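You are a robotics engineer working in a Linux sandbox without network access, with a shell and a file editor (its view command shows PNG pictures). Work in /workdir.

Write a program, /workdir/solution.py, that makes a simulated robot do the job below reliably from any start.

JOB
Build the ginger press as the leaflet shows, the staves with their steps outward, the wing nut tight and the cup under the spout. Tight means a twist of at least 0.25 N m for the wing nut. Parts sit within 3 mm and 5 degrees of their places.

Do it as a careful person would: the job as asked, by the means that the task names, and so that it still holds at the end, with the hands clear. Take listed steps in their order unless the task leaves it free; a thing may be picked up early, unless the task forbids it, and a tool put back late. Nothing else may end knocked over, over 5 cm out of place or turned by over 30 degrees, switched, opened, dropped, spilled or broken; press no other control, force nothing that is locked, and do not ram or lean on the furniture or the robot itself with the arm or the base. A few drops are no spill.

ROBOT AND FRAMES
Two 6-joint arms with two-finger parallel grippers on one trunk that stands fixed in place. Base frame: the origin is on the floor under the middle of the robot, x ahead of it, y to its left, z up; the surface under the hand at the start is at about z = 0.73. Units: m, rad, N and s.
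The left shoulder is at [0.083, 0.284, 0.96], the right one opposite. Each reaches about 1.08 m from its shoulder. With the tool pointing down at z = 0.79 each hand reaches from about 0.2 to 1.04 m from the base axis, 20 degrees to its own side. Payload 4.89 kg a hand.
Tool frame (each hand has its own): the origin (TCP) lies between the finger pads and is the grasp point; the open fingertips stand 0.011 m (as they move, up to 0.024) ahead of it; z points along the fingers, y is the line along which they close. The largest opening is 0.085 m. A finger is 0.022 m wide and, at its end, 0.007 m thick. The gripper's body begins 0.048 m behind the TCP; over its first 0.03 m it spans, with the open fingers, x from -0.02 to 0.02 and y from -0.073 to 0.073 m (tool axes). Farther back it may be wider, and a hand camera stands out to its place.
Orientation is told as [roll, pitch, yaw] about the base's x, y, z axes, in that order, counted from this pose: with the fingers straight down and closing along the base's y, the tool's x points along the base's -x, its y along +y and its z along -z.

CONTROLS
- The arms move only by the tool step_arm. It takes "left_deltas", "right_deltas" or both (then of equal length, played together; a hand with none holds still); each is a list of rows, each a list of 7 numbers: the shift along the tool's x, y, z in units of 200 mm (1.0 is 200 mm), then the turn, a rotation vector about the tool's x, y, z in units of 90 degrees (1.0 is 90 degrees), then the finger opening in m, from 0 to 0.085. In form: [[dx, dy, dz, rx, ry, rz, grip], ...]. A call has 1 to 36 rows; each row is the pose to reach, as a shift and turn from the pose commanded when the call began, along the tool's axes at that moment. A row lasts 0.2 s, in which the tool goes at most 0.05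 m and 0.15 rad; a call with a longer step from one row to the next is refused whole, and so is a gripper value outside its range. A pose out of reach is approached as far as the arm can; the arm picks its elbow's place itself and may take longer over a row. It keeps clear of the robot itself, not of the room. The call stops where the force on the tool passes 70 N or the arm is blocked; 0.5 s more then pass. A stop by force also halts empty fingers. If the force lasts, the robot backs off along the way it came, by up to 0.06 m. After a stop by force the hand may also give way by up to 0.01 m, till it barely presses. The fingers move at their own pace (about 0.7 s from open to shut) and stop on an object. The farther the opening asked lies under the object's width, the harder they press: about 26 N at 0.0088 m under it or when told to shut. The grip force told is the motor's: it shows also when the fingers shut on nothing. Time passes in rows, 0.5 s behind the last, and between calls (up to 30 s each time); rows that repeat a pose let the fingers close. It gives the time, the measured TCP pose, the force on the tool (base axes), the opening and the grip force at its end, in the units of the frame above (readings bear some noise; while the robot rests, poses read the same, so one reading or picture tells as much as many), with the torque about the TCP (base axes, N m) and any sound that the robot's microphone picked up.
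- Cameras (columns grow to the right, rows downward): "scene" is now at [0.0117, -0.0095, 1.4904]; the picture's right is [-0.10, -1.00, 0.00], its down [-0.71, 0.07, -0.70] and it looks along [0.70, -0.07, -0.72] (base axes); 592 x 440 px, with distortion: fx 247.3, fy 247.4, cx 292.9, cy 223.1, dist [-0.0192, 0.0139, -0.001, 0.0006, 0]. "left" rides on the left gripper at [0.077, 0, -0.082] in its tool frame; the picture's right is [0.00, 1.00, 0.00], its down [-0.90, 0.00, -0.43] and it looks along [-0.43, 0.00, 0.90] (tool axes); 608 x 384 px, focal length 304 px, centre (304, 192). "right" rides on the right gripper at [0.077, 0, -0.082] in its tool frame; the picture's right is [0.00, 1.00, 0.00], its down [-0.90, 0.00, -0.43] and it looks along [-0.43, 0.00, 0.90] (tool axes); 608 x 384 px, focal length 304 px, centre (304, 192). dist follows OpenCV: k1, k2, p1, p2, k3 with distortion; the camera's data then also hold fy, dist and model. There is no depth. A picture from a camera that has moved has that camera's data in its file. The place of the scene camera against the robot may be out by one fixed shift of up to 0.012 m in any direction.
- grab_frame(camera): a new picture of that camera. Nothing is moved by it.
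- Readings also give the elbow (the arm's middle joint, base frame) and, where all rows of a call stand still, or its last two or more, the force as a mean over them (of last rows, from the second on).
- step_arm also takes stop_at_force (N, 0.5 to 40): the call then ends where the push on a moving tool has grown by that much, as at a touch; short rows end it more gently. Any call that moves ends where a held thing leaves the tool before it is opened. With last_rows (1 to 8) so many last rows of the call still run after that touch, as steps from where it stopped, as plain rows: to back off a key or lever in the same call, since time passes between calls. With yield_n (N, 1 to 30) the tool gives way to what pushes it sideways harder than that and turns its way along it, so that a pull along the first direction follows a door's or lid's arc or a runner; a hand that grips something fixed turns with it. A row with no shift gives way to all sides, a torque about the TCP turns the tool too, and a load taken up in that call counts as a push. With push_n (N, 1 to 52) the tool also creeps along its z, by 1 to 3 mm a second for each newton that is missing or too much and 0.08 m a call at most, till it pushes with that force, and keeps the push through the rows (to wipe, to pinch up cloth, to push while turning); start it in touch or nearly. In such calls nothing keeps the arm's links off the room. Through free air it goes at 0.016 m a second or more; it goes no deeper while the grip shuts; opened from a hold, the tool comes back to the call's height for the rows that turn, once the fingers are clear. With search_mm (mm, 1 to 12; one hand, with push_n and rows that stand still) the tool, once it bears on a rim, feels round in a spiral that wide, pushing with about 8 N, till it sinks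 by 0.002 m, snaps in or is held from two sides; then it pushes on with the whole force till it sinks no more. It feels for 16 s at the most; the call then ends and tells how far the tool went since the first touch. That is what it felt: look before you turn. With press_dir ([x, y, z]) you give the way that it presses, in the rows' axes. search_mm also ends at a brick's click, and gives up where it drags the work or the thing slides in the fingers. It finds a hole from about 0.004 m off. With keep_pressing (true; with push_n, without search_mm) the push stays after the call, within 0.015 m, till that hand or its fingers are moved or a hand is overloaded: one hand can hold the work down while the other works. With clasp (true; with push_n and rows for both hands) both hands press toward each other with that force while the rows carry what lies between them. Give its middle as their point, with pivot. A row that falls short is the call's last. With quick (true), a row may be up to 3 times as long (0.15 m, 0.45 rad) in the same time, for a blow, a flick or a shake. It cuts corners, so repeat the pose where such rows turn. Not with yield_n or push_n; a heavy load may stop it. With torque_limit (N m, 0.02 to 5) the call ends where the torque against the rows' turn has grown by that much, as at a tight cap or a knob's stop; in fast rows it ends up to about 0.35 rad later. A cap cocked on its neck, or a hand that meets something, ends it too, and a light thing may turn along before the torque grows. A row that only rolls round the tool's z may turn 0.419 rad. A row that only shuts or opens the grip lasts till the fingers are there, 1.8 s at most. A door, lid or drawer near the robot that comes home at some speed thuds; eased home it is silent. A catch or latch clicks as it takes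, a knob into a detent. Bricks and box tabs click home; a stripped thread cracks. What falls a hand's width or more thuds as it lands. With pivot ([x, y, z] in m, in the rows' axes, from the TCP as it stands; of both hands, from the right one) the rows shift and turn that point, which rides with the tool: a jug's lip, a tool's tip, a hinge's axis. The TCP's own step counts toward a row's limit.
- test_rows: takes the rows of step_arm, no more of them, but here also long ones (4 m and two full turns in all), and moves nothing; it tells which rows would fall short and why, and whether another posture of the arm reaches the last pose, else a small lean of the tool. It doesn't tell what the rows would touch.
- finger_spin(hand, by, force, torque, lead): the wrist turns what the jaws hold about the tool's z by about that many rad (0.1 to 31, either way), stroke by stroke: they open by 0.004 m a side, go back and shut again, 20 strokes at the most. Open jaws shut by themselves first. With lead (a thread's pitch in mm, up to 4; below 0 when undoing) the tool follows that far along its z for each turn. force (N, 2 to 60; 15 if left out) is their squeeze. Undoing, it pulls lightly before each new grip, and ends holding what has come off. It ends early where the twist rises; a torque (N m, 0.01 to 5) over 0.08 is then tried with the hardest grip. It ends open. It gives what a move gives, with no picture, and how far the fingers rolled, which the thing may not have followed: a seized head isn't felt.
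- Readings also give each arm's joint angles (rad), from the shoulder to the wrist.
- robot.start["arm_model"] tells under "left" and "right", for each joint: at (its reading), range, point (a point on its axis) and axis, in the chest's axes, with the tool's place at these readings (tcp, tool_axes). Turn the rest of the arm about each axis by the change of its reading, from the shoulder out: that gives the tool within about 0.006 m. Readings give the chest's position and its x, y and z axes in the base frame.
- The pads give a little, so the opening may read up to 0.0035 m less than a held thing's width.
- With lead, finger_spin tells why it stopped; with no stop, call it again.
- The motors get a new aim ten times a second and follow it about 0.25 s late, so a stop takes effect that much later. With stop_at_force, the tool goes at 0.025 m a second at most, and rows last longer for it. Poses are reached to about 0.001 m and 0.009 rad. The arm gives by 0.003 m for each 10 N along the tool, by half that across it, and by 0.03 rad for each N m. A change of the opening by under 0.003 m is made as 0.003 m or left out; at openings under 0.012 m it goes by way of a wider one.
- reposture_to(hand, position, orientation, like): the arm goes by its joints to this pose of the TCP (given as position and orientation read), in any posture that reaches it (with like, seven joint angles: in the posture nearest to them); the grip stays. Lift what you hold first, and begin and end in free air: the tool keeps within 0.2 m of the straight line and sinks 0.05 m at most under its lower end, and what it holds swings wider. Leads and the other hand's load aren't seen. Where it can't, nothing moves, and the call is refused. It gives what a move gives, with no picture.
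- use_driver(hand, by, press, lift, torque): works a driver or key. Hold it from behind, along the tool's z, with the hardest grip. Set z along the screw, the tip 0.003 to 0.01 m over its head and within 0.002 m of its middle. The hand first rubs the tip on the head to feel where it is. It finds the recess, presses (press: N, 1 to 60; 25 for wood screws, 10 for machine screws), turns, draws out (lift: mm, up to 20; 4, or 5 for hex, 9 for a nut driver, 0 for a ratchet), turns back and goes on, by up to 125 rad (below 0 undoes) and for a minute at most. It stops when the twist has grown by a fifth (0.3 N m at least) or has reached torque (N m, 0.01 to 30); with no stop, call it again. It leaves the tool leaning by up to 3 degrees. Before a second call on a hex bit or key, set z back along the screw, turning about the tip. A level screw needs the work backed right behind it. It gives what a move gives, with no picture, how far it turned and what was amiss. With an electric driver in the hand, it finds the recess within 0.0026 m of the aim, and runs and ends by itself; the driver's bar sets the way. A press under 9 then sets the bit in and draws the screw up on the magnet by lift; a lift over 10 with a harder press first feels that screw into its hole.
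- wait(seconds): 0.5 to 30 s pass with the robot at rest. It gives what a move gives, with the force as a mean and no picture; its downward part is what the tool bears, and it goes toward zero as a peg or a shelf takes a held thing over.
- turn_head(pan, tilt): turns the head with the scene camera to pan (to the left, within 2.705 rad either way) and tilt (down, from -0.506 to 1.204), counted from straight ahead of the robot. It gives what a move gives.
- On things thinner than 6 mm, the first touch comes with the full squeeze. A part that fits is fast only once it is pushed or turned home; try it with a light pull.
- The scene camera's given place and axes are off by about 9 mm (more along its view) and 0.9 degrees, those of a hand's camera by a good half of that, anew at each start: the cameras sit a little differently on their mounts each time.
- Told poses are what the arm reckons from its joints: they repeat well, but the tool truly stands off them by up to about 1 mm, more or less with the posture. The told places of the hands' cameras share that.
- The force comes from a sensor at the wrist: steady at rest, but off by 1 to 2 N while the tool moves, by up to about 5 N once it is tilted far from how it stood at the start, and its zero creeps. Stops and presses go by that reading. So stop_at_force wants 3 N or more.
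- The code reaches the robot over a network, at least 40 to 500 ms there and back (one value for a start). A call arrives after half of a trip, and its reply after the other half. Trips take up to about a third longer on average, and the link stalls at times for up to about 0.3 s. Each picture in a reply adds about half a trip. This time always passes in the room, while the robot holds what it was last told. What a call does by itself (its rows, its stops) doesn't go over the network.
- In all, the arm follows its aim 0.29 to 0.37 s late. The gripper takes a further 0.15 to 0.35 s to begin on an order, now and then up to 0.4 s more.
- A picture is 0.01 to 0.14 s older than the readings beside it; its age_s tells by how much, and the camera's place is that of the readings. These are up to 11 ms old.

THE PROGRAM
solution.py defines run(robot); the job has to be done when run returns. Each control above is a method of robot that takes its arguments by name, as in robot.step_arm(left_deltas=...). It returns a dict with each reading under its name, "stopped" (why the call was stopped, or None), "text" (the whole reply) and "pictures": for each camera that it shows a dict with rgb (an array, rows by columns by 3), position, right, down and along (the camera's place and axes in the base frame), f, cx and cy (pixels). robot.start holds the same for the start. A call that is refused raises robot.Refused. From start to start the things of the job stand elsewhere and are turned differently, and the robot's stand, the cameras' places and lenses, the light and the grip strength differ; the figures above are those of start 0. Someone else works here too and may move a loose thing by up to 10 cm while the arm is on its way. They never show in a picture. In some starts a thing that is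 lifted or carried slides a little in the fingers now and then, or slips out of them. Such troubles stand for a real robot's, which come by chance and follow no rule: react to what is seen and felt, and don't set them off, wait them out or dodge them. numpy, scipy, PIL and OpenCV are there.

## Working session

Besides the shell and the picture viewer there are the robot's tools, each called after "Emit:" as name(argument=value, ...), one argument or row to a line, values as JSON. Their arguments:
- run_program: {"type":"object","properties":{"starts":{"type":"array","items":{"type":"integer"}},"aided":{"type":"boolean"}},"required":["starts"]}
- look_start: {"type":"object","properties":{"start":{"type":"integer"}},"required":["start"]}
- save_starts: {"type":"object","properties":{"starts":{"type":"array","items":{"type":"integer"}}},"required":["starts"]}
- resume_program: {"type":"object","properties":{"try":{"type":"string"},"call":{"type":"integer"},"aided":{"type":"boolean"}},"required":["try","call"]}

Start 0 reads:
clock: 0.0
left_position: [0.6146, 0.3797, 1.1636]
left_orientation: [0.0, 0.0, 0.0]
left_ft_force: [0.0, 0.0, 0.0]
left_torque: [0.0, 0.0, 0.0]
left_grip_width: 0.0851
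left_gripper_force: 0.1
left_joint angles: [-0.171, 0.113, 0.0, 1.396, 1.511, 1.571, -0.171]
left_elbow: [0.109, 0.4211, 1.382]
right_position: [0.6565, -0.2609, 1.0718]
right_orientation: [0.0, -0.002, 0.0]
right_ft_force: [0.0, 0.0, 0.0]
right_torque: [0.0, 0.0, 0.0]
right_grip_width: 0.0851
right_gripper_force: 0.2
right_joint angles: [0.042, 0.272, 0.0, 1.44, 1.714, 1.571, 0.042]
right_elbow: [0.1737, -0.4078, 1.369]
chest position: [0.0001, -0.0001, 0.9601]
chest axes: [[1.0, 0.0, 0.0], [0.0, 1.0, 0.0], [0.0, 0.0, 1.0]]
head pan, tilt: [-0.098, 0.798]
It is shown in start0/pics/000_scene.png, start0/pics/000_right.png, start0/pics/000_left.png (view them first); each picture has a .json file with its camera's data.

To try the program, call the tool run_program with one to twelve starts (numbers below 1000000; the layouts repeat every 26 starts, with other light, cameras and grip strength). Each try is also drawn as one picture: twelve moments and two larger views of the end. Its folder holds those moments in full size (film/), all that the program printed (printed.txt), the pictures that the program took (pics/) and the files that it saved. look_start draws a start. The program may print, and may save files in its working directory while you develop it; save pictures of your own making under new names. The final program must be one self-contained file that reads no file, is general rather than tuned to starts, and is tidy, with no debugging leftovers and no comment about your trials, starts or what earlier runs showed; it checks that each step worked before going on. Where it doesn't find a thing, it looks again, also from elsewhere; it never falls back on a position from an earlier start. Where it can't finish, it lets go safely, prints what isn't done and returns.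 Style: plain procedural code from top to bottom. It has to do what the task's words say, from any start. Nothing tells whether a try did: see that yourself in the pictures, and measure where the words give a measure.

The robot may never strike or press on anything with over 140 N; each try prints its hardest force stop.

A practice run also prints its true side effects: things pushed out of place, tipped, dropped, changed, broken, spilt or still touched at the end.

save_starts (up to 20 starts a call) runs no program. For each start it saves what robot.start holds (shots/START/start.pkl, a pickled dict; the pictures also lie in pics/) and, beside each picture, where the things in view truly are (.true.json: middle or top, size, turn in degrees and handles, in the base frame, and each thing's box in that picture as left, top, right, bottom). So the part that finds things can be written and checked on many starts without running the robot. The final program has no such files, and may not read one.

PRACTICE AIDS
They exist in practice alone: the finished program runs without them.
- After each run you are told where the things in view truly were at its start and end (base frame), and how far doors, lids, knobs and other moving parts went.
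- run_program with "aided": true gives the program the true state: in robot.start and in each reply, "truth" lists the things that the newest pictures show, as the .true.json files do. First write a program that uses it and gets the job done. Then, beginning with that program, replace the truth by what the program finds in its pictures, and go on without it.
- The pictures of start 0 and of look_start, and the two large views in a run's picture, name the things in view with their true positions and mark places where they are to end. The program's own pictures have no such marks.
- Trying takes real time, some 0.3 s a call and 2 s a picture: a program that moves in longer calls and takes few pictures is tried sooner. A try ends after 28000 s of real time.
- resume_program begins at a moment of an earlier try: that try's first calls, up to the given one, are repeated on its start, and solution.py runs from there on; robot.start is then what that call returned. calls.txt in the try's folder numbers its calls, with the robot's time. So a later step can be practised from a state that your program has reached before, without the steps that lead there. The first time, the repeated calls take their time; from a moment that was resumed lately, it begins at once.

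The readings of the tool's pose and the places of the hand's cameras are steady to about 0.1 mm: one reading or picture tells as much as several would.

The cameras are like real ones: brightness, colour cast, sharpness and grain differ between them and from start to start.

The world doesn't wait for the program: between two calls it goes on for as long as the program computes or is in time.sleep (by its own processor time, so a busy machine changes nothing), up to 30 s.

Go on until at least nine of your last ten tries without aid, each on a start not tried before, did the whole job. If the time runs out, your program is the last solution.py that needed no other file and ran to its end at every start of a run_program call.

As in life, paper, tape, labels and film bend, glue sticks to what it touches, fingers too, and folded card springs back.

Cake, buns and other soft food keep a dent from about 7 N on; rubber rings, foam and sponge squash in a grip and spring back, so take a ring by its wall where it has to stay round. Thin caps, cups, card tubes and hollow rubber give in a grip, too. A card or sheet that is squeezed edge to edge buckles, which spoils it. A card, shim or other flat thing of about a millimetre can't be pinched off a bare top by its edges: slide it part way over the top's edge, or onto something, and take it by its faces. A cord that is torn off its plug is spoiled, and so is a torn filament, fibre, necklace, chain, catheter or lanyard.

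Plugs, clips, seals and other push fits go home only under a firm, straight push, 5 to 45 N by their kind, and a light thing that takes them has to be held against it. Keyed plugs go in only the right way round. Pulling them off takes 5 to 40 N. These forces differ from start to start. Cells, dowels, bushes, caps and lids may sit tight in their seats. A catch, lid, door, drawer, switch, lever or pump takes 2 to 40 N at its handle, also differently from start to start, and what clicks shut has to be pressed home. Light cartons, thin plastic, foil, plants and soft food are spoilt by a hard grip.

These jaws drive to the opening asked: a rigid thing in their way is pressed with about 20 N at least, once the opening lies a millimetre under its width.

```bash
cd /workdir; ls -laR . | head -50; cat start0/pics/*.json; nproc; free -g; python3 -V
```

```text
.:
total 16
drwxr-xr-x  4 agent agent 4096 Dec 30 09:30 .
drwxr-xr-x 22 root  root  4096 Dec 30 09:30 ..
drwxr-xr-x  2 agent agent 4096 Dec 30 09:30 pics
drwxr-xr-x  3 agent agent 4096 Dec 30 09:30 start0

./pics:
total 8
drwxr-xr-x 2 agent agent 4096 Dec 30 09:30 .
drwxr-xr-x 4 agent agent 4096 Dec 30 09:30 ..

./start0:
total 12
drwxr-xr-x 3 agent agent 4096 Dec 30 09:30 .
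drwxr-xr-x 4 agent agent 4096 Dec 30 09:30 ..
drwxr-xr-x 2 agent agent 4096 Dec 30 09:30 pics

./start0/pics:
total 1008
drwxr-xr-x 2 agent agent   4096 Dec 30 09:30 .
drwxr-xr-x 3 agent agent   4096 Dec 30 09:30 ..
-rw-r--r-- 1 agent agent    191 Jan  1  1970 000_left.json
-rw-r--r-- 1 agent agent 325987 Jan  1  1970 000_left.png
-rw-r--r-- 1 agent agent    196 Jan  1  1970 000_right.json
-rw-r--r-- 1 agent agent 298973 Jan  1  1970 000_right.png
-rw-r--r-- 1 agent agent    277 Jan  1  1970 000_scene.json
-rw-r--r-- 1 agent agent 383180 Jan  1  1970 000_scene.png
{"position": [0.5386, 0.3797, 1.245], "right": [-0.0006, 1.0, 0.0], "down": [0.9022, 0.0005, 0.4313], "along": [0.4313, 0.0003, -0.9022], "f": 304.3, "cx": 304.0, "cy": 192.0, "age_s": 0.072}{"position": [0.5794, -0.2607, 1.1521], "right": [-0.0003, 1.0, 0.0002], "down": [0.9018, 0.0002, 0.4322], "along": [0.4322, 0.0003, -0.9018], "f": 304.3, "cx": 304.0, "cy": 192.0, "age_s": 0.093}{"position": [0.0117, -0.0095, 1.4904], "right": [-0.097, -0.9953, 0.0], "down": [-0.7119, 0.0694, -0.6988], "along": [0.6955, -0.0678, -0.7153], "f": 247.3, "cx": 292.9, "cy": 223.1, "fy": 247.4, "dist": [-0.0192, 0.0139, -0.001, 0.0006, 0], "model": "radial", "age_s": 0.103}2
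               total        used        free      shared  buff/cache   available
Mem:               3           0           3           0           0           3
Swap:              0           0           0
Python 3.13.15
```

View /workdir/start0/pics/000_scene.png

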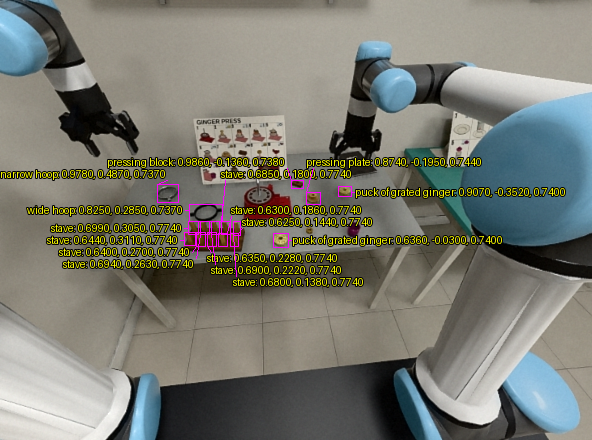

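View /workdir/start0/pics/000_right.png

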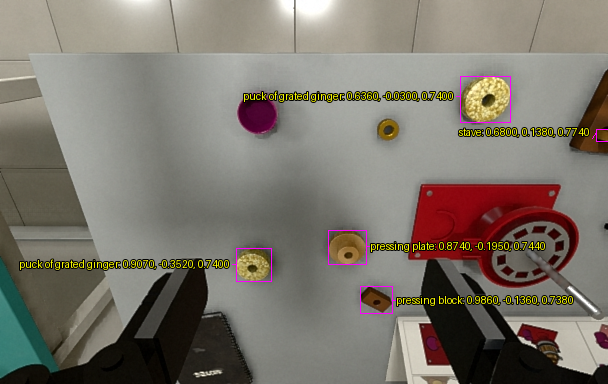

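View /workdir/start0/pics/000_left.png

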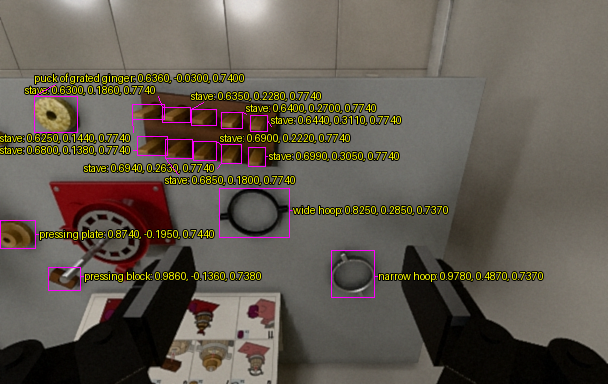

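Emit:
save_starts(
  starts=[0,1,2,3,4,5,6,7,8,9,10,11,12],
)

```text
shots/0: start.pkl, pics/000_scene.true.json, pics/000_right.true.json, pics/000_left.true.json
shots/1: start.pkl, pics/000_scene.true.json, pics/000_right.true.json, pics/000_left.true.json
shots/2: start.pkl, pics/000_scene.true.json, pics/000_right.true.json, pics/000_left.true.json
shots/3: start.pkl, pics/000_scene.true.json, pics/000_right.true.json, pics/000_left.true.json
shots/4: start.pkl, pics/000_scene.true.json, pics/000_right.true.json, pics/000_left.true.json
shots/5: start.pkl, pics/000_scene.true.json, pics/000_right.true.json, pics/000_left.true.json
shots/6: start.pkl, pics/000_scene.true.json, pics/000_right.true.json, pics/000_left.true.json
shots/7: start.pkl, pics/000_scene.true.json, pics/000_right.true.json, pics/000_left.true.json
shots/8: start.pkl, pics/000_scene.true.json, pics/000_right.true.json, pics/000_left.true.json
shots/9: start.pkl, pics/000_scene.true.json, pics/000_right.true.json, pics/000_left.true.json
shots/10: start.pkl, pics/000_scene.true.json, pics/000_right.true.json, pics/000_left.true.json
shots/11: start.pkl, pics/000_scene.true.json, pics/000_right.true.json, pics/000_left.true.json
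shots/12: start.pkl, pics/000_scene.true.json, pics/000_right.true.json, pics/000_left.true.json
```

Emit:
look_start(
  start=1,
)

```text
clock: 0.0
left_position: [0.5257, 0.1942, 1.1303]
left_orientation: [0.0, 0.002, 0.0]
left_ft_force: [0.0, 0.0, 0.0]
left_torque: [0.0, 0.0, 0.0]
left_grip_width: 0.0852
left_gripper_force: 0.0
left_joint angles: [0.19, 0.019, 0.0, 1.583, 1.602, 1.571, 0.188]
left_elbow: [0.067, 0.412, 1.3851]
right_position: [0.5986, -0.2094, 1.1409]
right_orientation: [0.0, 0.0, 0.0]
right_ft_force: [0.0, 0.0, 0.0]
right_torque: [0.0, 0.0, 0.0]
right_grip_width: 0.0852
right_gripper_force: 0.0
right_joint angles: [0.138, 0.168, 0.0, 1.395, 1.56, 1.571, 0.14]
right_elbow: [0.1291, -0.4031, 1.379]
chest position: [-0.0001, -0.0003, 0.9599]
chest axes: [[1.0, 0.0, 0.0], [0.0, 1.0, 0.0], [0.0, 0.0, 1.0]]
head pan, tilt: [-0.089, 0.735]
pictures: runs/002_start1/pics/000_scene.png, runs/002_start1/pics/000_right.png, runs/002_start1/pics/000_left.png
```

```bash
cd /workdir; ls shots/0 shots/0/pics; cat shots/0/pics/000_scene.true.json; echo; python3 -c "
import pickle
d=pickle.load(open('shots/0/start.pkl','rb'))
for k,v in d.items():
    if k=='pictures':
        for c,p in v.items(): print(c,{a:(b if a!='rgb' else b.shape) for a,b in p.items()})
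    else: print(k,v)
"
```

```text
shots/0:
pics
start.pkl

shots/0/pics:
000_left.json
000_left.png
000_left.true.json
000_right.json
000_right.png
000_right.true.json
000_scene.json
000_scene.png
000_scene.true.json
{"time_s": 0.0, "things": [{"name": "stave", "centre": [0.644, 0.311, 0.774], "size": [0.011, 0.016, 0.078], "yaw": -6.0, "tilt": 0, "foot_top_z": [0.735, 0.813], "box": [184, 232, 195, 245]}, {"name": "stave", "centre": [0.64, 0.27, 0.774], "size": [0.011, 0.016, 0.078], "yaw": -6.0, "tilt": 0, "foot_top_z": [0.735, 0.813], "box": [196, 232, 205, 246]}, {"name": "stave", "centre": [0.635, 0.228, 0.774], "size": [0.011, 0.016, 0.078], "yaw": -6.0, "tilt": 0, "foot_top_z": [0.735, 0.813], "box": [207, 232, 216, 246]}, {"name": "stave", "centre": [0.63, 0.186, 0.774], "size": [0.011, 0.016, 0.078], "yaw": -6.0, "tilt": 0, "foot_top_z": [0.735, 0.813], "box": [218, 233, 227, 246]}, {"name": "stave", "centre": [0.625, 0.144, 0.774], "size": [0.011, 0.016, 0.078], "yaw": -6.0, "tilt": 0, "foot_top_z": [0.735, 0.813], "box": [230, 233, 238, 246]}, {"name": "stave", "centre": [0.699, 0.305, 0.774], "size": [0.011, 0.016, 0.078], "yaw": -6.0, "tilt": 0, "foot_top_z": [0.735, 0.813], "box": [188, 221, 198, 234]}, {"name": "stave", "centre": [0.694, 0.263, 0.774], "size": [0.011, 0.016, 0.078], "yaw": -6.0, "tilt": 0, "foot_top_z": [0.735, 0.813], "box": [200, 221, 209, 234]}, {"name": "stave", "centre": [0.69, 0.222, 0.774], "size": [0.011, 0.016, 0.078], "yaw": -6.0, "tilt": 0, "foot_top_z": [0.735, 0.813], "box": [211, 221, 219, 234]}, {"name": "stave", "centre": [0.685, 0.18, 0.774], "size": [0.011, 0.016, 0.078], "yaw": -6.0, "tilt": 0, "foot_top_z": [0.735, 0.813], "box": [221, 221, 230, 234]}, {"name": "stave", "centre": [0.68, 0.138, 0.774], "size": [0.011,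 0.016, 0.078], "yaw": -6.0, "tilt": 0, "foot_top_z": [0.735, 0.813], "box": [233, 221, 240, 235]}, {"name": "wide hoop", "centre": [0.825, 0.285, 0.737], "size": [0.099, 0.135, 0.015], "yaw": 8.0, "tilt": 0, "foot_top_z": [0.73, 0.745], "box": [189, 204, 222, 221]}, {"name": "narrow hoop", "centre": [0.978, 0.487, 0.737], "size": [0.09, 0.126, 0.015], "yaw": 113.0, "tilt": 0, "foot_top_z": [0.73, 0.745], "box": [157, 184, 178, 202]}, {"name": "puck of grated ginger", "centre": [0.636, -0.03, 0.74], "size": [0.057, 0.057, 0.02], "yaw": 22.0, "tilt": 0, "foot_top_z": [0.73, 0.75], "box": [273, 233, 288, 247]}, {"name": "puck of grated ginger", "centre": [0.907, -0.352, 0.74], "size": [0.057, 0.057, 0.02], "yaw": 172.0, "tilt": 0, "foot_top_z": [0.73, 0.75], "box": [338, 186, 351, 196]}, {"name": "pressing plate", "centre": [0.874, -0.195, 0.744], "size": [0.06, 0.06, 0.028], "yaw": 38.0, "tilt": 0, "foot_top_z": [0.73, 0.758], "box": [306, 192, 320, 204]}, {"name": "pressing block", "centre": [0.986, -0.136, 0.738], "size": [0.05, 0.028, 0.016], "yaw": 57.0, "tilt": 0, "foot_top_z": [0.73, 0.746], "box": [291, 180, 303, 188]}]}
stopped None
text clock: 0.0
left_position: [0.6146, 0.3797, 1.1636]
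left_orientation: [0.0, 0.0, 0.0]
left_ft_force: [0.0, 0.0, 0.0]
left_torque: [0.0, 0.0, 0.0]
left_grip_width: 0.0851
left_gripper_force: 0.1
left_joint angles: [-0.171, 0.113, 0.0, 1.396, 1.511, 1.571, -0.171]
left_elbow: [0.109, 0.4211, 1.382]
right_position: [0.6565, -0.2609, 1.0718]
right_orientation: [0.0, -0.002, 0.0]
right_ft_force: [0.0, 0.0, 0.0]
right_torque: [0.0, 0.0, 0.0]
right_grip_width: 0.0851
right_gripper_force: 0.2
right_joint angles: [0.042, 0.272, 0.0, 1.44, 1.714, 1.571, 0.042]
right_elbow: [0.1737, -0.4078, 1.369]
chest position: [0.0001, -0.0001, 0.9601]
chest axes: [[1.0, 0.0, 0.0], [0.0, 1.0, 0.0], [0.0, 0.0, 1.0]]
head pan, tilt: [-0.098, 0.798]
clock 0.0
left_position [0.6146, 0.3797, 1.1636]
left_orientation [0.0, 0.0, 0.0]
left_ft_force [0.0, 0.0, 0.0]
left_torque [0.0, 0.0, 0.0]
left_grip_width 0.0851
left_gripper_force 0.1
left_joint angles [-0.171, 0.113, 0.0, 1.396, 1.511, 1.571, -0.171]
left_elbow [0.109, 0.4211, 1.382]
right_position [0.6565, -0.2609, 1.0718]
right_orientation [0.0, -0.002, 0.0]
right_ft_force [0.0, 0.0, 0.0]
right_torque [0.0, 0.0, 0.0]
right_grip_width 0.0851
right_gripper_force 0.2
right_joint angles [0.042, 0.272, 0.0, 1.44, 1.714, 1.571, 0.042]
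right_elbow [0.1737, -0.4078, 1.369]
chest position [0.0001, -0.0001, 0.9601]
chest axes [[1.0, 0.0, 0.0], [0.0, 1.0, 0.0], [0.0, 0.0, 1.0]]
head pan, tilt [-0.098, 0.798]
scene {'position': array([ 0.0117, -0.0095,  1.4904]), 'right': array([-0.097 , -0.9953,  0.    ]), 'down': array([-0.7119,  0.0694, -0.6988]), 'along': array([ 0.6955, -0.0678, -0.7153]), 'f': 247.3, 'cx': 292.9, 'cy': 223.1, 'fy': 247.4, 'dist': array([-0.0192,  0.0139, -0.001 ,  0.0006,  0.    ]), 'model': 'radial', 'age_s': 0.103, 'rgb': (440, 592, 3)}
right {'position': array([ 0.5794, -0.2607,  1.1521]), 'right': array([-3.e-04,  1.e+00,  2.e-04]), 'down': array([9.018e-01, 2.000e-04, 4.322e-01]), 'along': array([ 4.322e-01,  3.000e-04, -9.018e-01]), 'f': 304.3, 'cx': 304.0, 'cy': 192.0, 'age_s': 0.093, 'rgb': (384, 608, 3)}
left {'position': array([0.5386, 0.3797, 1.245 ]), 'right': array([-6.e-04,  1.e+00,  0.e+00]), 'down': array([9.022e-01, 5.000e-04, 4.313e-01]), 'along': array([ 4.313e-01,  3.000e-04, -9.022e-01]), 'f': 304.3, 'cx': 304.0, 'cy': 192.0, 'age_s': 0.072, 'rgb': (384, 608, 3)}
arm_model {'left': {'at': [-0.17087, 0.11414, 0.0, 1.39696, 1.51093, 1.57062, -0.17069], 'range': [[-2.96706, 2.96706], [-1.65806, 1.95477], [0.0, 0.0], [0.03491, 2.86234], [-1.15192, 4.76475], [-2.96706, 2.96706], [-3.05433, 3.05433]], 'point': [[0.06, 0.42, 0.0], [0.0835, 0.284, 0.0], [0.0835, 0.284, 0.0], [0.1089, 0.4213, 0.4222], [0.4945, 0.4879, 0.4456], [0.5161, 0.3627, 0.4456], [0.6146, 0.3797, 0.3456]], 'axis': [[0.0, 0.0, -1.0], [-0.17, 0.9854, 0.0], [0.0, 0.0, 0.0], [-0.17, 0.9854, 0.0], [0.17, -0.9854, 0.0], [0.9854, 0.17, -0.0002], [0.0001, 0.0003, 1.0]], 'slides': [False, False, False, False, False, False, False], 'tcp': [0.6146, 0.3796, 0.2035], 'tool_axes': [[-1.0, -0.0002, 0.0001], [-0.0002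, 1.0, -0.0003], [-0.0001, -0.0003, -1.0]]}, 'right': {'at': [0.04171, 0.27227, 0.0, 1.44077, 1.71391, 1.5708, 0.04154], 'range': [[-2.96706, 2.96706], [-1.65806, 1.95477], [0.0, 0.0], [0.03491, 2.86234], [-1.15192, 4.76475], [-2.96706, 2.96706], [-3.05433, 3.05433]], 'point': [[0.06, -0.42, 0.0], [0.0542, -0.2821, 0.0], [0.0542, -0.2821, 0.0], [0.1739, -0.4082, 0.4093], [0.5616, -0.392, 0.3538], [0.5563, -0.2652, 0.3538], [0.6563, -0.261, 0.2539]], 'axis': [[0.0, 0.0, 1.0], [-0.0417, 0.9991, 0.0], [0.0, 0.0, 0.0], [-0.0417, 0.9991, 0.0], [0.0417, -0.9991, 0.0], [-0.9991, -0.0417, -0.0009], [0.0009, 0.0, -1.0]], 'slides': [False, False, False, False, False, False, False], 'tcp': [0.6564, -0.261, 0.1119], 'tool_axes': [[-1.0, -0.0002, -0.0009], [-0.0002, 1.0, 0.0], [0.0009, 0.0, -1.0]]}}
```

View /workdir/runs/002_start1/pics/000_scene.png

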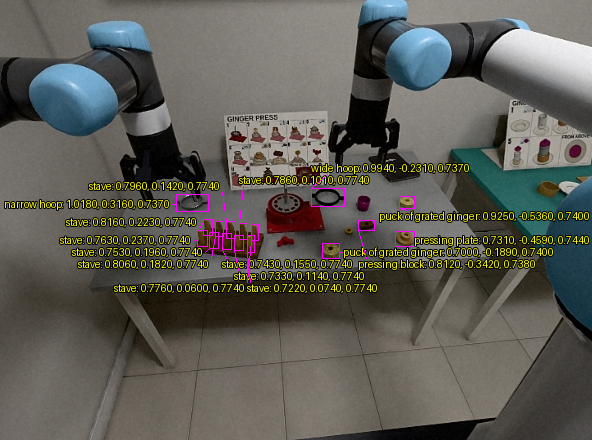

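View /workdir/runs/002_start1/pics/000_left.png

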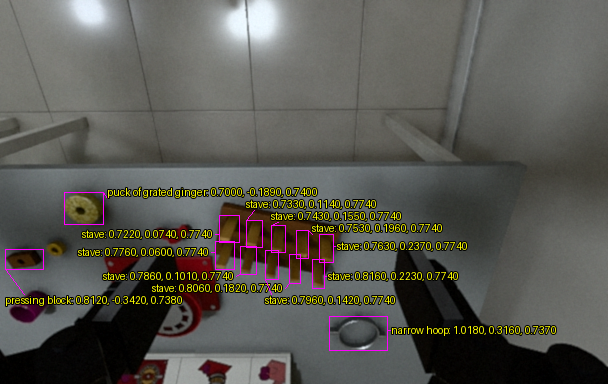

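View /workdir/runs/002_start1/pics/000_right.png

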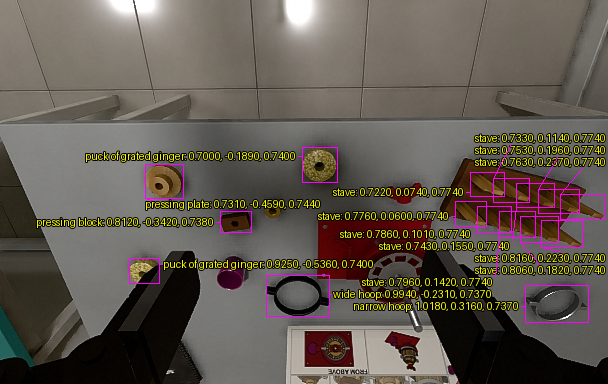

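Emit:
save_starts(
  starts=[13,14,15,16,17,18,19,20,21,22,23,24,25],
)

```text
shots/13: start.pkl, pics/000_scene.true.json, pics/000_right.true.json, pics/000_left.true.json
shots/14: start.pkl, pics/000_scene.true.json, pics/000_right.true.json, pics/000_left.true.json
shots/15: start.pkl, pics/000_scene.true.json, pics/000_right.true.json, pics/000_left.true.json
shots/16: start.pkl, pics/000_scene.true.json, pics/000_right.true.json, pics/000_left.true.json
shots/17: start.pkl, pics/000_scene.true.json, pics/000_right.true.json, pics/000_left.true.json
shots/18: start.pkl, pics/000_scene.true.json, pics/000_right.true.json, pics/000_left.true.json
shots/19: start.pkl, pics/000_scene.true.json, pics/000_right.true.json, pics/000_left.true.json
shots/20: start.pkl, pics/000_scene.true.json, pics/000_right.true.json, pics/000_left.true.json
shots/21: start.pkl, pics/000_scene.true.json, pics/000_right.true.json, pics/000_left.true.json
shots/22: start.pkl, pics/000_scene.true.json, pics/000_right.true.json, pics/000_left.true.json
shots/23: start.pkl, pics/000_scene.true.json, pics/000_right.true.json, pics/000_left.true.json
shots/24: start.pkl, pics/000_scene.true.json, pics/000_right.true.json, pics/000_left.true.json
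shots/25: start.pkl, pics/000_scene.true.json, pics/000_right.true.json, pics/000_left.true.json
```

```bash
cd /workdir; mkdir -p view; cat > mont.py <<'E'
import pickle,cv2,numpy as np
for g in range(0,26,6):
    ims=[]
    for s in range(g,min(g+6,26)):
        d=pickle.load(open(f'shots/{s}/start.pkl','rb'))
        im=d['pictures']['scene']['rgb'][80:320,110:470,::-1]
        im=cv2.resize(im,None,fx=2.2,fy=2.2,interpolation=cv2.INTER_CUBIC)
        cv2.putText(im,str(s),(5,25),0,1,(0,255,255),2)
        ims.append(im)
    while len(ims)<6: ims.append(ims[0]*0)
    cv2.imwrite(f'view/m{g}.png',np.vstack([np.hstack(ims[i:i+2]) for i in (0,2,4)]))
E
python3 mont.py
```

```text
(no output)
```

View /workdir/view/m0.png

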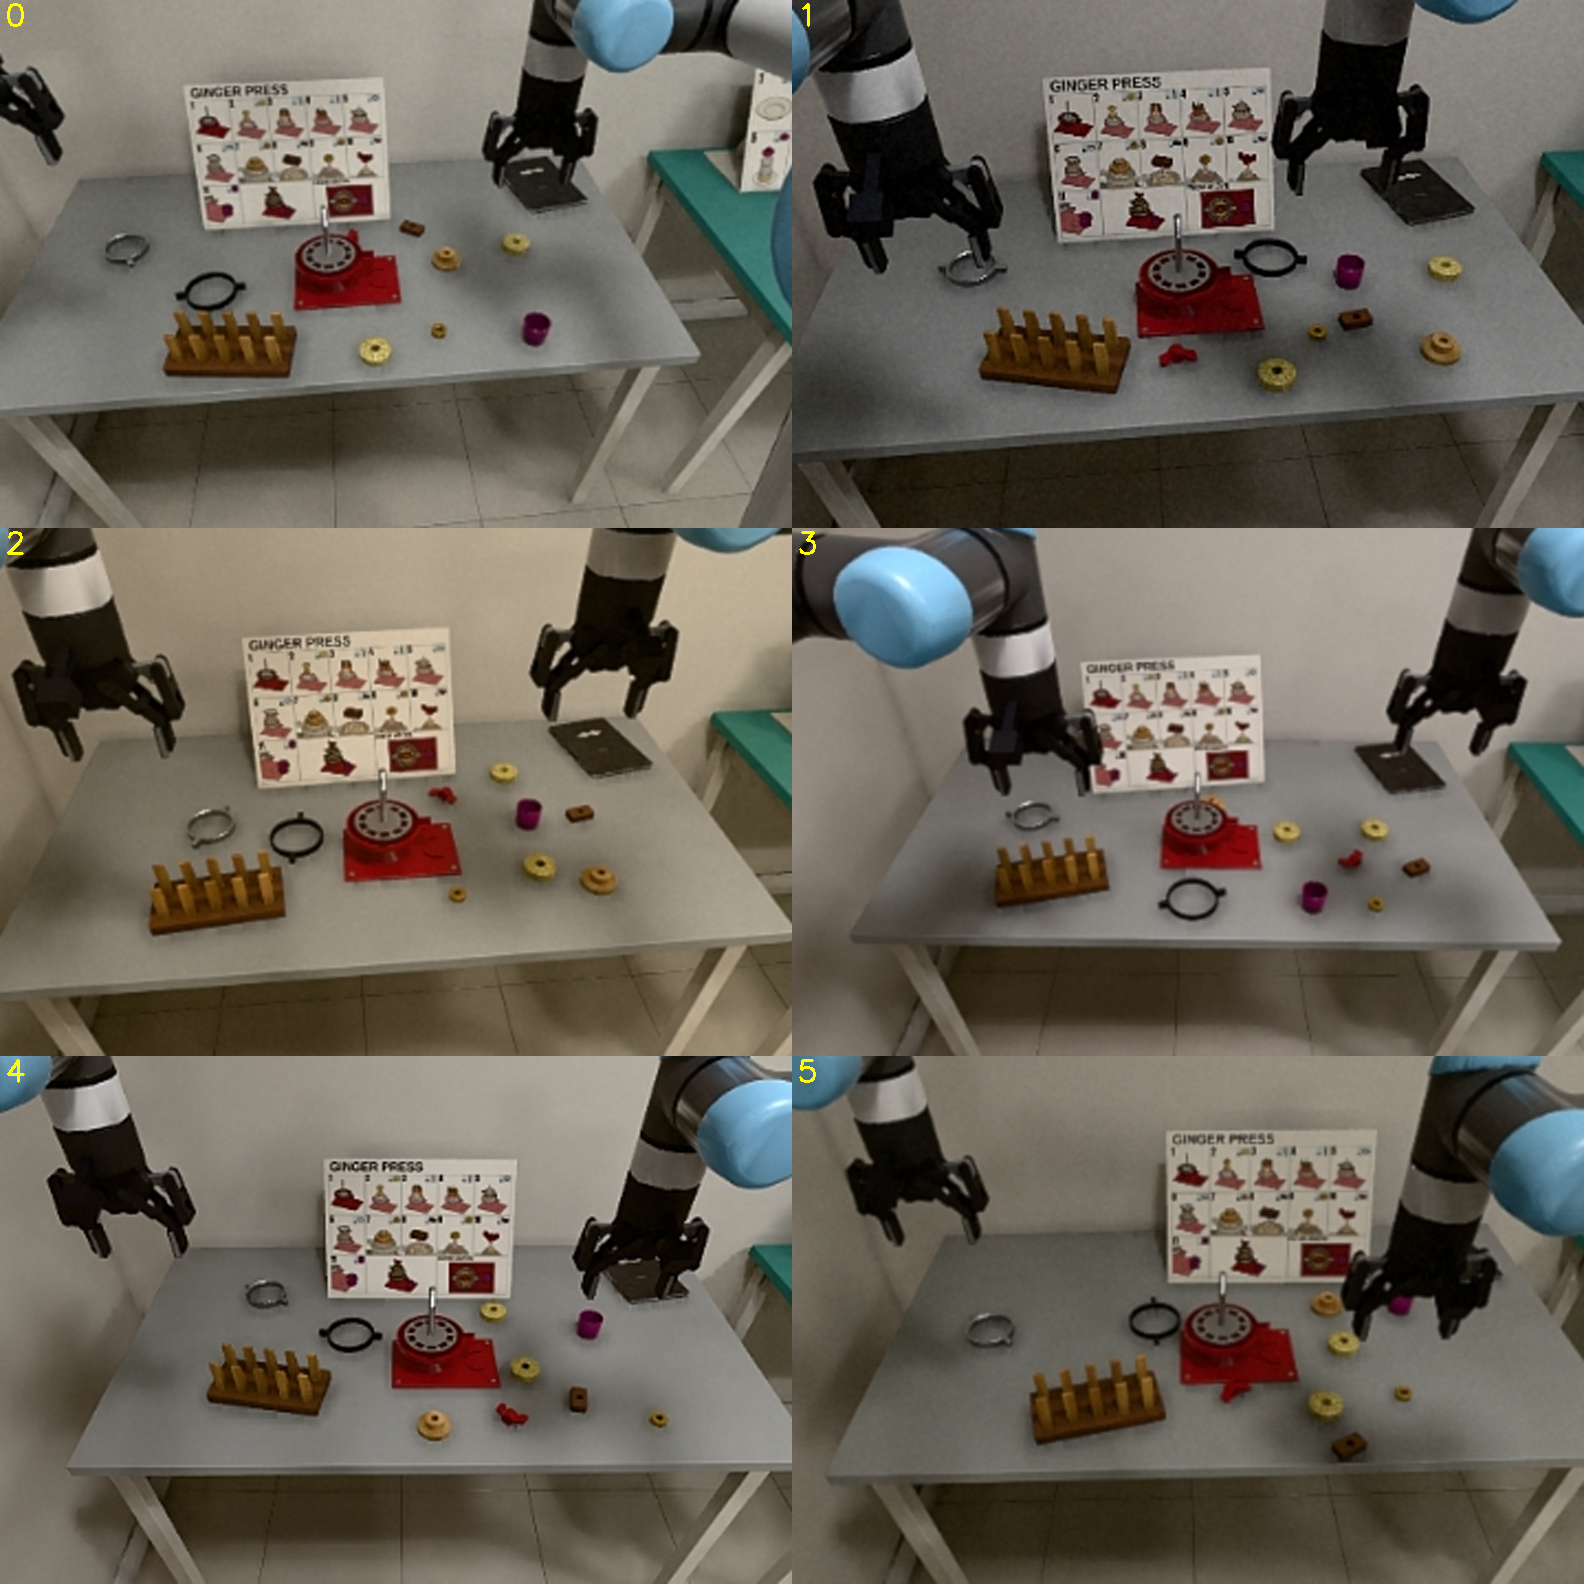

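```bash
cd /workdir; cat > mont.py <<'E'
import pickle,cv2,numpy as np
ims=[]
for s in range(6,26):
    d=pickle.load(open(f'shots/{s}/start.pkl','rb'))
    im=d['pictures']['scene']['rgb'][110:310,130:450,::-1]
    im=cv2.resize(im,None,fx=1.5,fy=1.5,interpolation=cv2.INTER_CUBIC)
    cv2.putText(im,str(s),(5,25),0,1,(0,255,255),2)
    ims.append(im)
cv2.imwrite(f'view/mall.png',np.vstack([np.hstack(ims[i:i+4]) for i in range(0,20,4)]))
E
python3 mont.py; python3 - <<'E'
import json,glob,collections
R=collections.defaultdict(list)
for s in range(26):
    seen={}
    for c in ('scene','left','right'):
        for t in json.load(open(f'/workdir/shots/{s}/pics/000_{c}.true.json'))['things']:
            seen[(t['name'],tuple(t['centre']))]=t
    for (n,c),t in seen.items(): R[n].append((s,c,t['yaw'],t['size'],t['foot_top_z'],{k:v for k,v in t.items() if k not in('name','centre','yaw','size','foot_top_z','box','tilt')}))
import numpy as np
for n,v in R.items():
    C=np.array([x[1] for x in v]); print(n,len(v),C.min(0),C.max(0),set(tuple(x[3]) for x in v), min(x[2] for x in v),max(x[2] for x in v), v[0][4:])
E
```

```text
stave 260 [0.625 0.02  0.774] [0.839 0.468 0.774] {(0.011, 0.016, 0.078)} -32.0 35.0 ([0.735, 0.813], {})
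wide hoop 26 [ 0.646 -0.231  0.737] [1.045 0.289 0.737] {(0.099, 0.135, 0.015)} -175.0 175.0 ([0.73, 0.745], {})
narrow hoop 26 [0.818 0.196 0.737] [1.063 0.494 0.737] {(0.09, 0.126, 0.015)} -176.0 179.0 ([0.73, 0.745], {})
puck of grated ginger 52 [ 0.59  -0.552  0.74 ] [1.049 0.18  0.74 ] {(0.057, 0.057, 0.02)} -177.0 173.0 ([0.73, 0.75], {})
pressing plate 26 [ 0.622 -0.459  0.744] [1.023 0.002 0.744] {(0.06, 0.06, 0.028)} -175.0 179.0 ([0.73, 0.758], {})
pressing block 26 [ 0.608 -0.561  0.738] [0.986 0.045 0.738] {(0.05, 0.028, 0.016)} -169.0 179.0 ([0.73, 0.746], {})
```

View /workdir/view/mall.png

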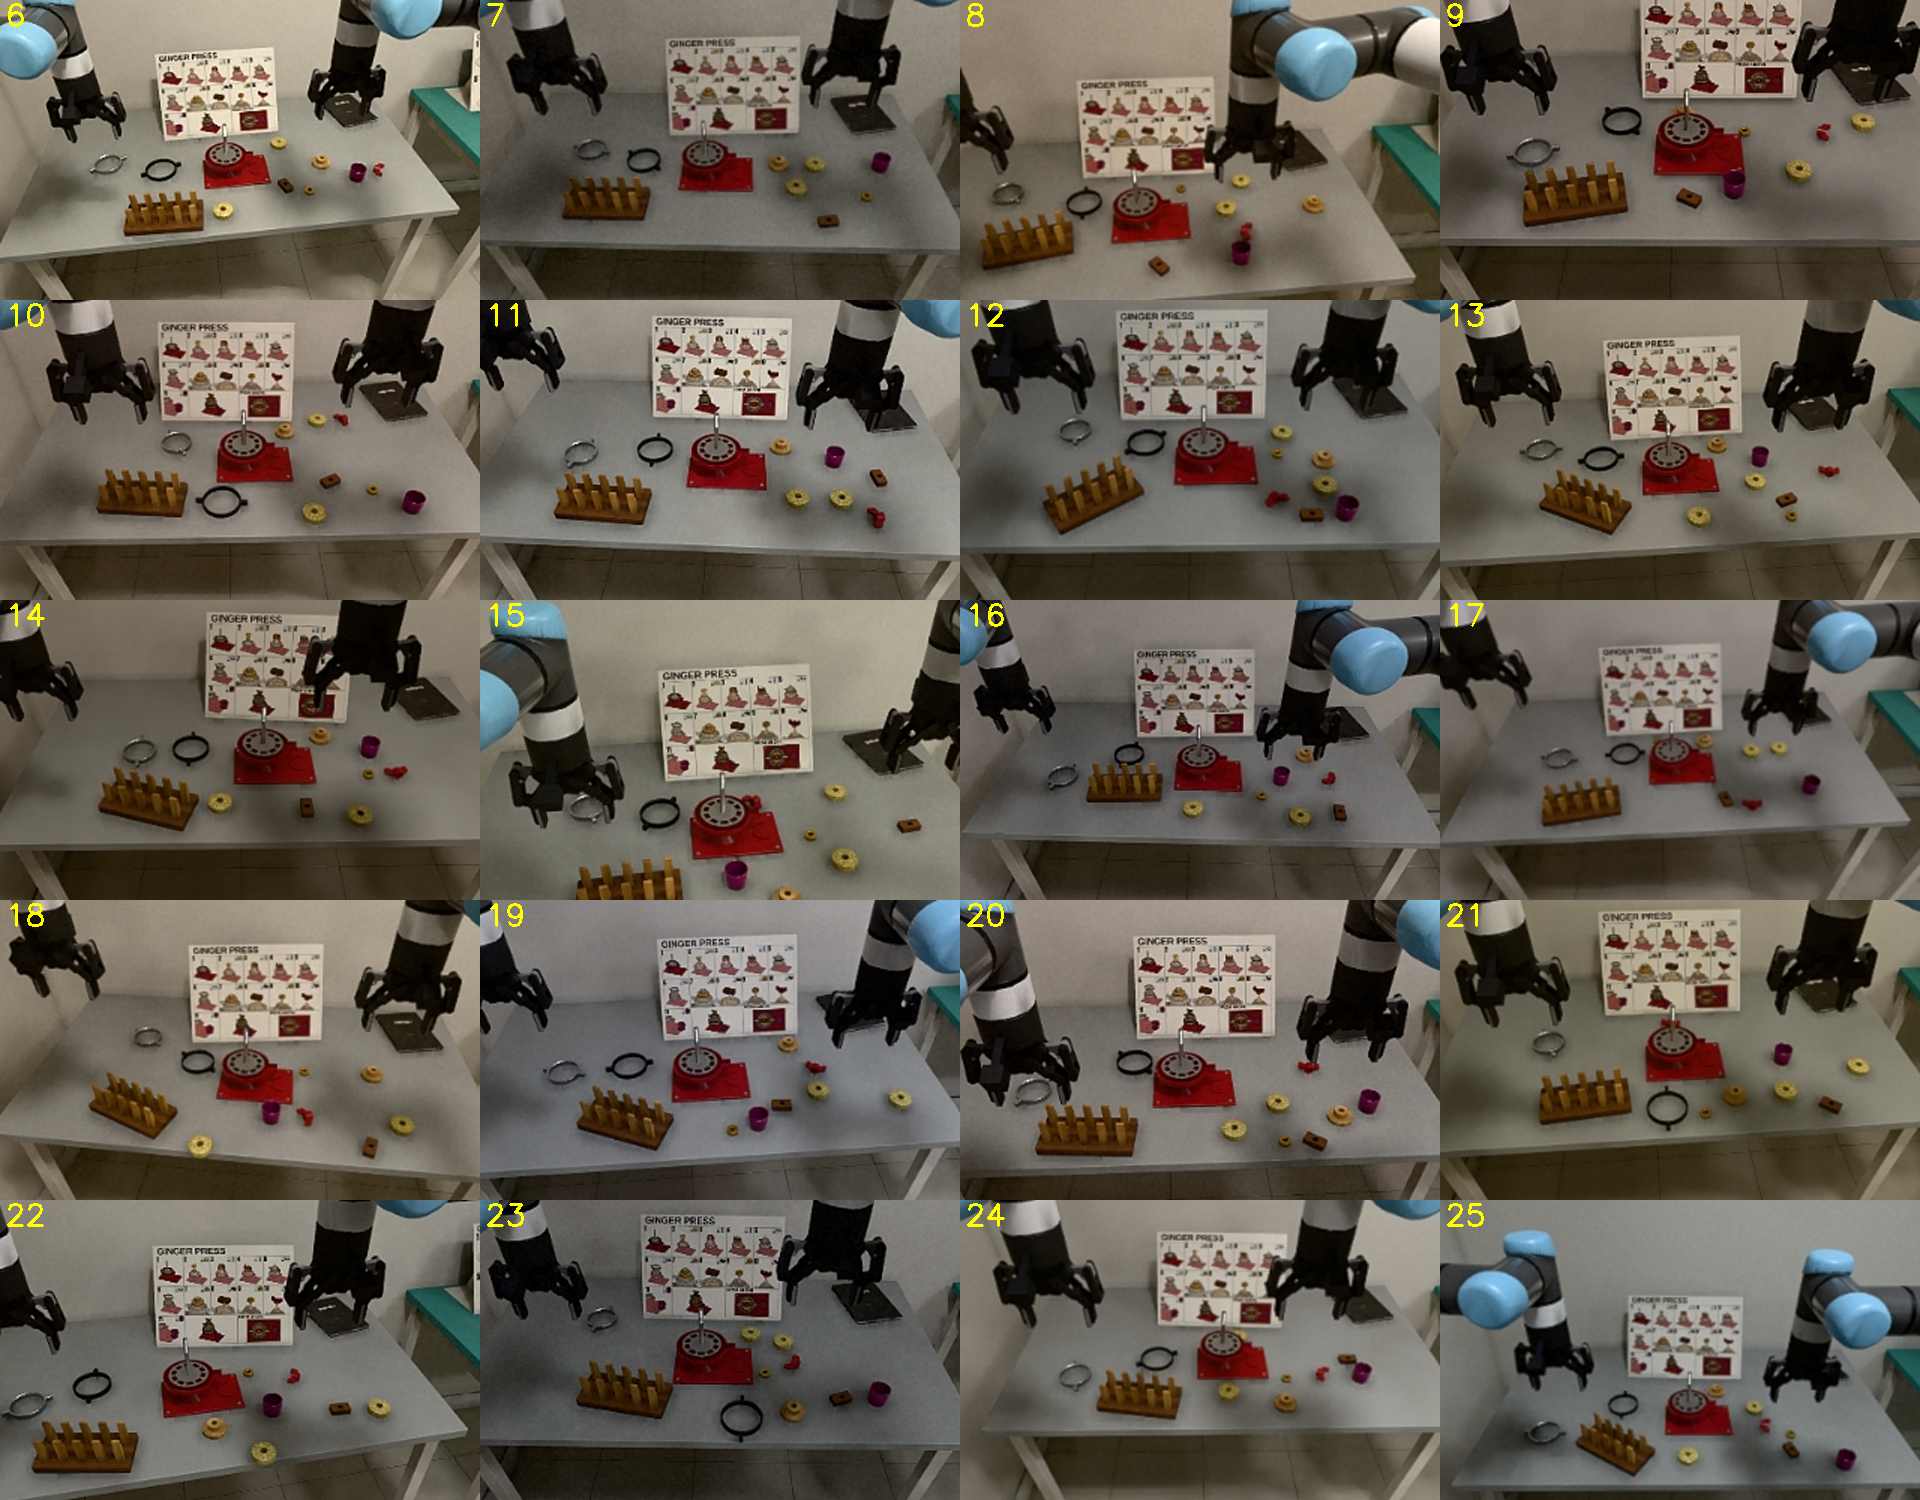

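```bash
cd /workdir; mkdir -p dev; cat > dev/base0.py <<'E'
import numpy as np, cv2, pickle
from scipy.spatial.transform import Rotation as Rot
R0=np.diag([-1.,1.,-1.])
def rot_of(rpy): return Rot.from_euler('xyz',rpy).as_matrix()@R0
def ori(yaw=0,pitch=0,roll=0): return rot_of([roll,pitch,yaw])
S={}
LOG=[]
def note(r):
    S['r']=r
    return r
def pose(h):
    r=S['r']; return np.array(r[h+'_position']),rot_of(r[h+'_orientation'])
def goto(robot,h,p,R,grip=0.085,v=0.04,w=0.12,**kw):
    for _ in range(4):
        p0,Ra=pose(h)
        d=Ra.T@(np.array(p)-p0); rv=Rot.from_matrix(Ra.T@R).as_rotvec()
        n=int(max(1,np.ceil(np.linalg.norm(d)/v),np.ceil(np.linalg.norm(rv)/w)))
        rows=[list(d*k/n/0.2)+list(rv*k/n/(np.pi/2))+[grip] for k in range(1,min(n,36)+1)]
        r=note(robot.step_arm(**{h+'_deltas':rows},**kw))
        if n<=36 or r['stopped']: break
    p1,R1=pose(h)
    print(h,'goto',np.round(p,4),'err',np.round((p1-p)*1000,1),np.round(Rot.from_matrix(R1@R.T).as_rotvec(),4),r['stopped'],list(r.get('pictures',{})))
    return r
CAM=np.array([0.077,0,-0.082]); AL=np.array([-0.4313,0,0.9022])
def look(robot,h,target,dist,R,tag='',grip=0.085):
    c=np.array(target)-R@AL*dist
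    goto(robot,h,c-R@CAM,R,grip)
    return snap(robot,h,tag)
def snap(robot,h,tag=''):
    r=robot.grab_frame(camera=h)
    pic=r['pictures'][h]
    LOG.append(dict(tag=tag,cam=h,pic=pic,state={k:v for k,v in S['r'].items() if k not in('pictures','text')},truth=r.get('truth')))
    S['g']=r
    return pic
def dump(): pickle.dump(LOG,open('log.pkl','wb'))
E
python3 - <<'E'
import pickle,numpy as np
d=pickle.load(open('/workdir/shots/0/start.pkl','rb'))
def ray(p,u,v): return p['right']*(u-p['cx'])/p['f']+p['down']*(v-p['cy'])/p['f']+p['along']
def hit(p,u,v,z):
    r=ray(p,u,v); return p['position']+r*(z-p['position'][2])/r[2]
P=d['pictures']
for uv in [(202,184),(287,178),(194,118),(284,115)]: print(hit(P['scene'],*uv,0.73),hit(P['scene'],*uv,0.95))
print(hit(P['right'],397,317,0.73),hit(P['left'],90,293,0.73),hit(P['left'],280,293,0.73))
def tri(a,b):
    A=0;B=0
    for p,uv in (a,b):
        r=ray(p,*uv); r/=np.linalg.norm(r); M=np.eye(3)-np.outer(r,r); A=A+M; B=B+M@p['position']
    return np.linalg.solve(A,B)
print('ring',tri((P['right'],(531,252)),(P['left'],(107,232))))
print('tip',tri((P['right'],(600,314)),(P['left'],(66,277))))
print('cup',hit(P['right'],257,116,0.77),'washer',hit(P['right'],388,129,0.74))
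print('leaflet',tri((P['right'],(397,317)),(P['left'],(90,293))))
E
```

```text
[1.07245159 0.35141674 0.73      ] [0.76555344 0.2469958  0.95      ]
[ 1.08226047 -0.08285585  0.73      ] [ 0.77252441 -0.06163244  0.95      ]
[1.89643068 0.53718259 0.73      ] [1.35113774 0.37901561 0.95      ]
[ 1.88594109 -0.12511975  0.73      ] [ 1.34368301 -0.09166848  0.95      ]
[ 1.04716536 -0.08234701  0.73      ] [ 1.03468596 -0.09712854  0.73      ] [1.03443178 0.32650459 0.73      ]
ring [0.82598239 0.04665285 0.81312601]
tip [0.82968835 0.04960273 0.91757224]
cup [ 0.65773612 -0.31905055  0.77      ] washer [ 0.68143102 -0.14582787  0.74      ]
leaflet [ 1.02791107 -0.08844535  0.74237652]
```

```bash
cd /workdir; cat dev/base0.py > solution.py; cat >> solution.py <<'E'
def run(robot):
    note(robot.start)
    h='left'
    R=ori(0,np.radians(-35))
    look(robot,h,[1.07,0.12,0.88],0.33,R,'all')
    for z,x in ((0.96,1.09),(0.87,1.065),(0.79,1.045)):
        for y in (0.24,0.12,0.0):
            look(robot,h,[x,y,z],0.19 if z>0.8 else 0.26,R if z>0.8 else ori(0,np.radians(-15)),'leaf')
    print(S['g'].keys(), S['g']['text']); print(S['r']['text'])
    goto(robot,h,[0.8,0.2,1.05],ori())
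    look(robot,h,[0.828,0.048,0.81],0.25,ori(),'press')
    goto(robot,h,[0.7,0.22,1.0],ori())
    look(robot,h,[0.66,0.22,0.79],0.19,ori(),'rack')
    look(robot,h,[0.66,0.22,0.79],0.19,ori(np.radians(-90)),'rack')
    look(robot,h,[0.66,0.22,0.79],0.21,ori(np.radians(-90),np.radians(-25)),'rack')
    look(robot,h,[0.825,0.285,0.74],0.2,ori(),'wide')
    look(robot,h,[0.978,0.487,0.74],0.18,ori(),'narrow')
    goto(robot,h,[0.6,0.4,1.1],ori())
    h='right'
    for n,p in dict(cup=[0.658,-0.319,0.75],washer=[0.681,-0.146,0.74],puck=[0.636,-0.03,0.74],plate=[0.874,-0.195,0.74]).items():
        look(robot,h,p,0.18,ori(),n)
    look(robot,h,[0.986,-0.136,0.74],0.18,ori(),'block')
    goto(robot,h,[0.85,-0.15,1.0],ori())
    look(robot,h,[0.828,0.0,0.80],0.26,ori(np.radians(90)),'press')
    look(robot,h,[0.828,0.0,0.80],0.26,ori(np.radians(90),np.radians(-30)),'press')
    look(robot,h,[0.828,0.0,0.80],0.28,ori(0,np.radians(-40)),'press')
    goto(robot,h,[0.9,0.0,1.05],ori())
    look(robot,h,[0.93,0.0,0.74],0.32,ori(0,np.radians(15)),'behind')
    dump()
E
```

```text
(no output)
```

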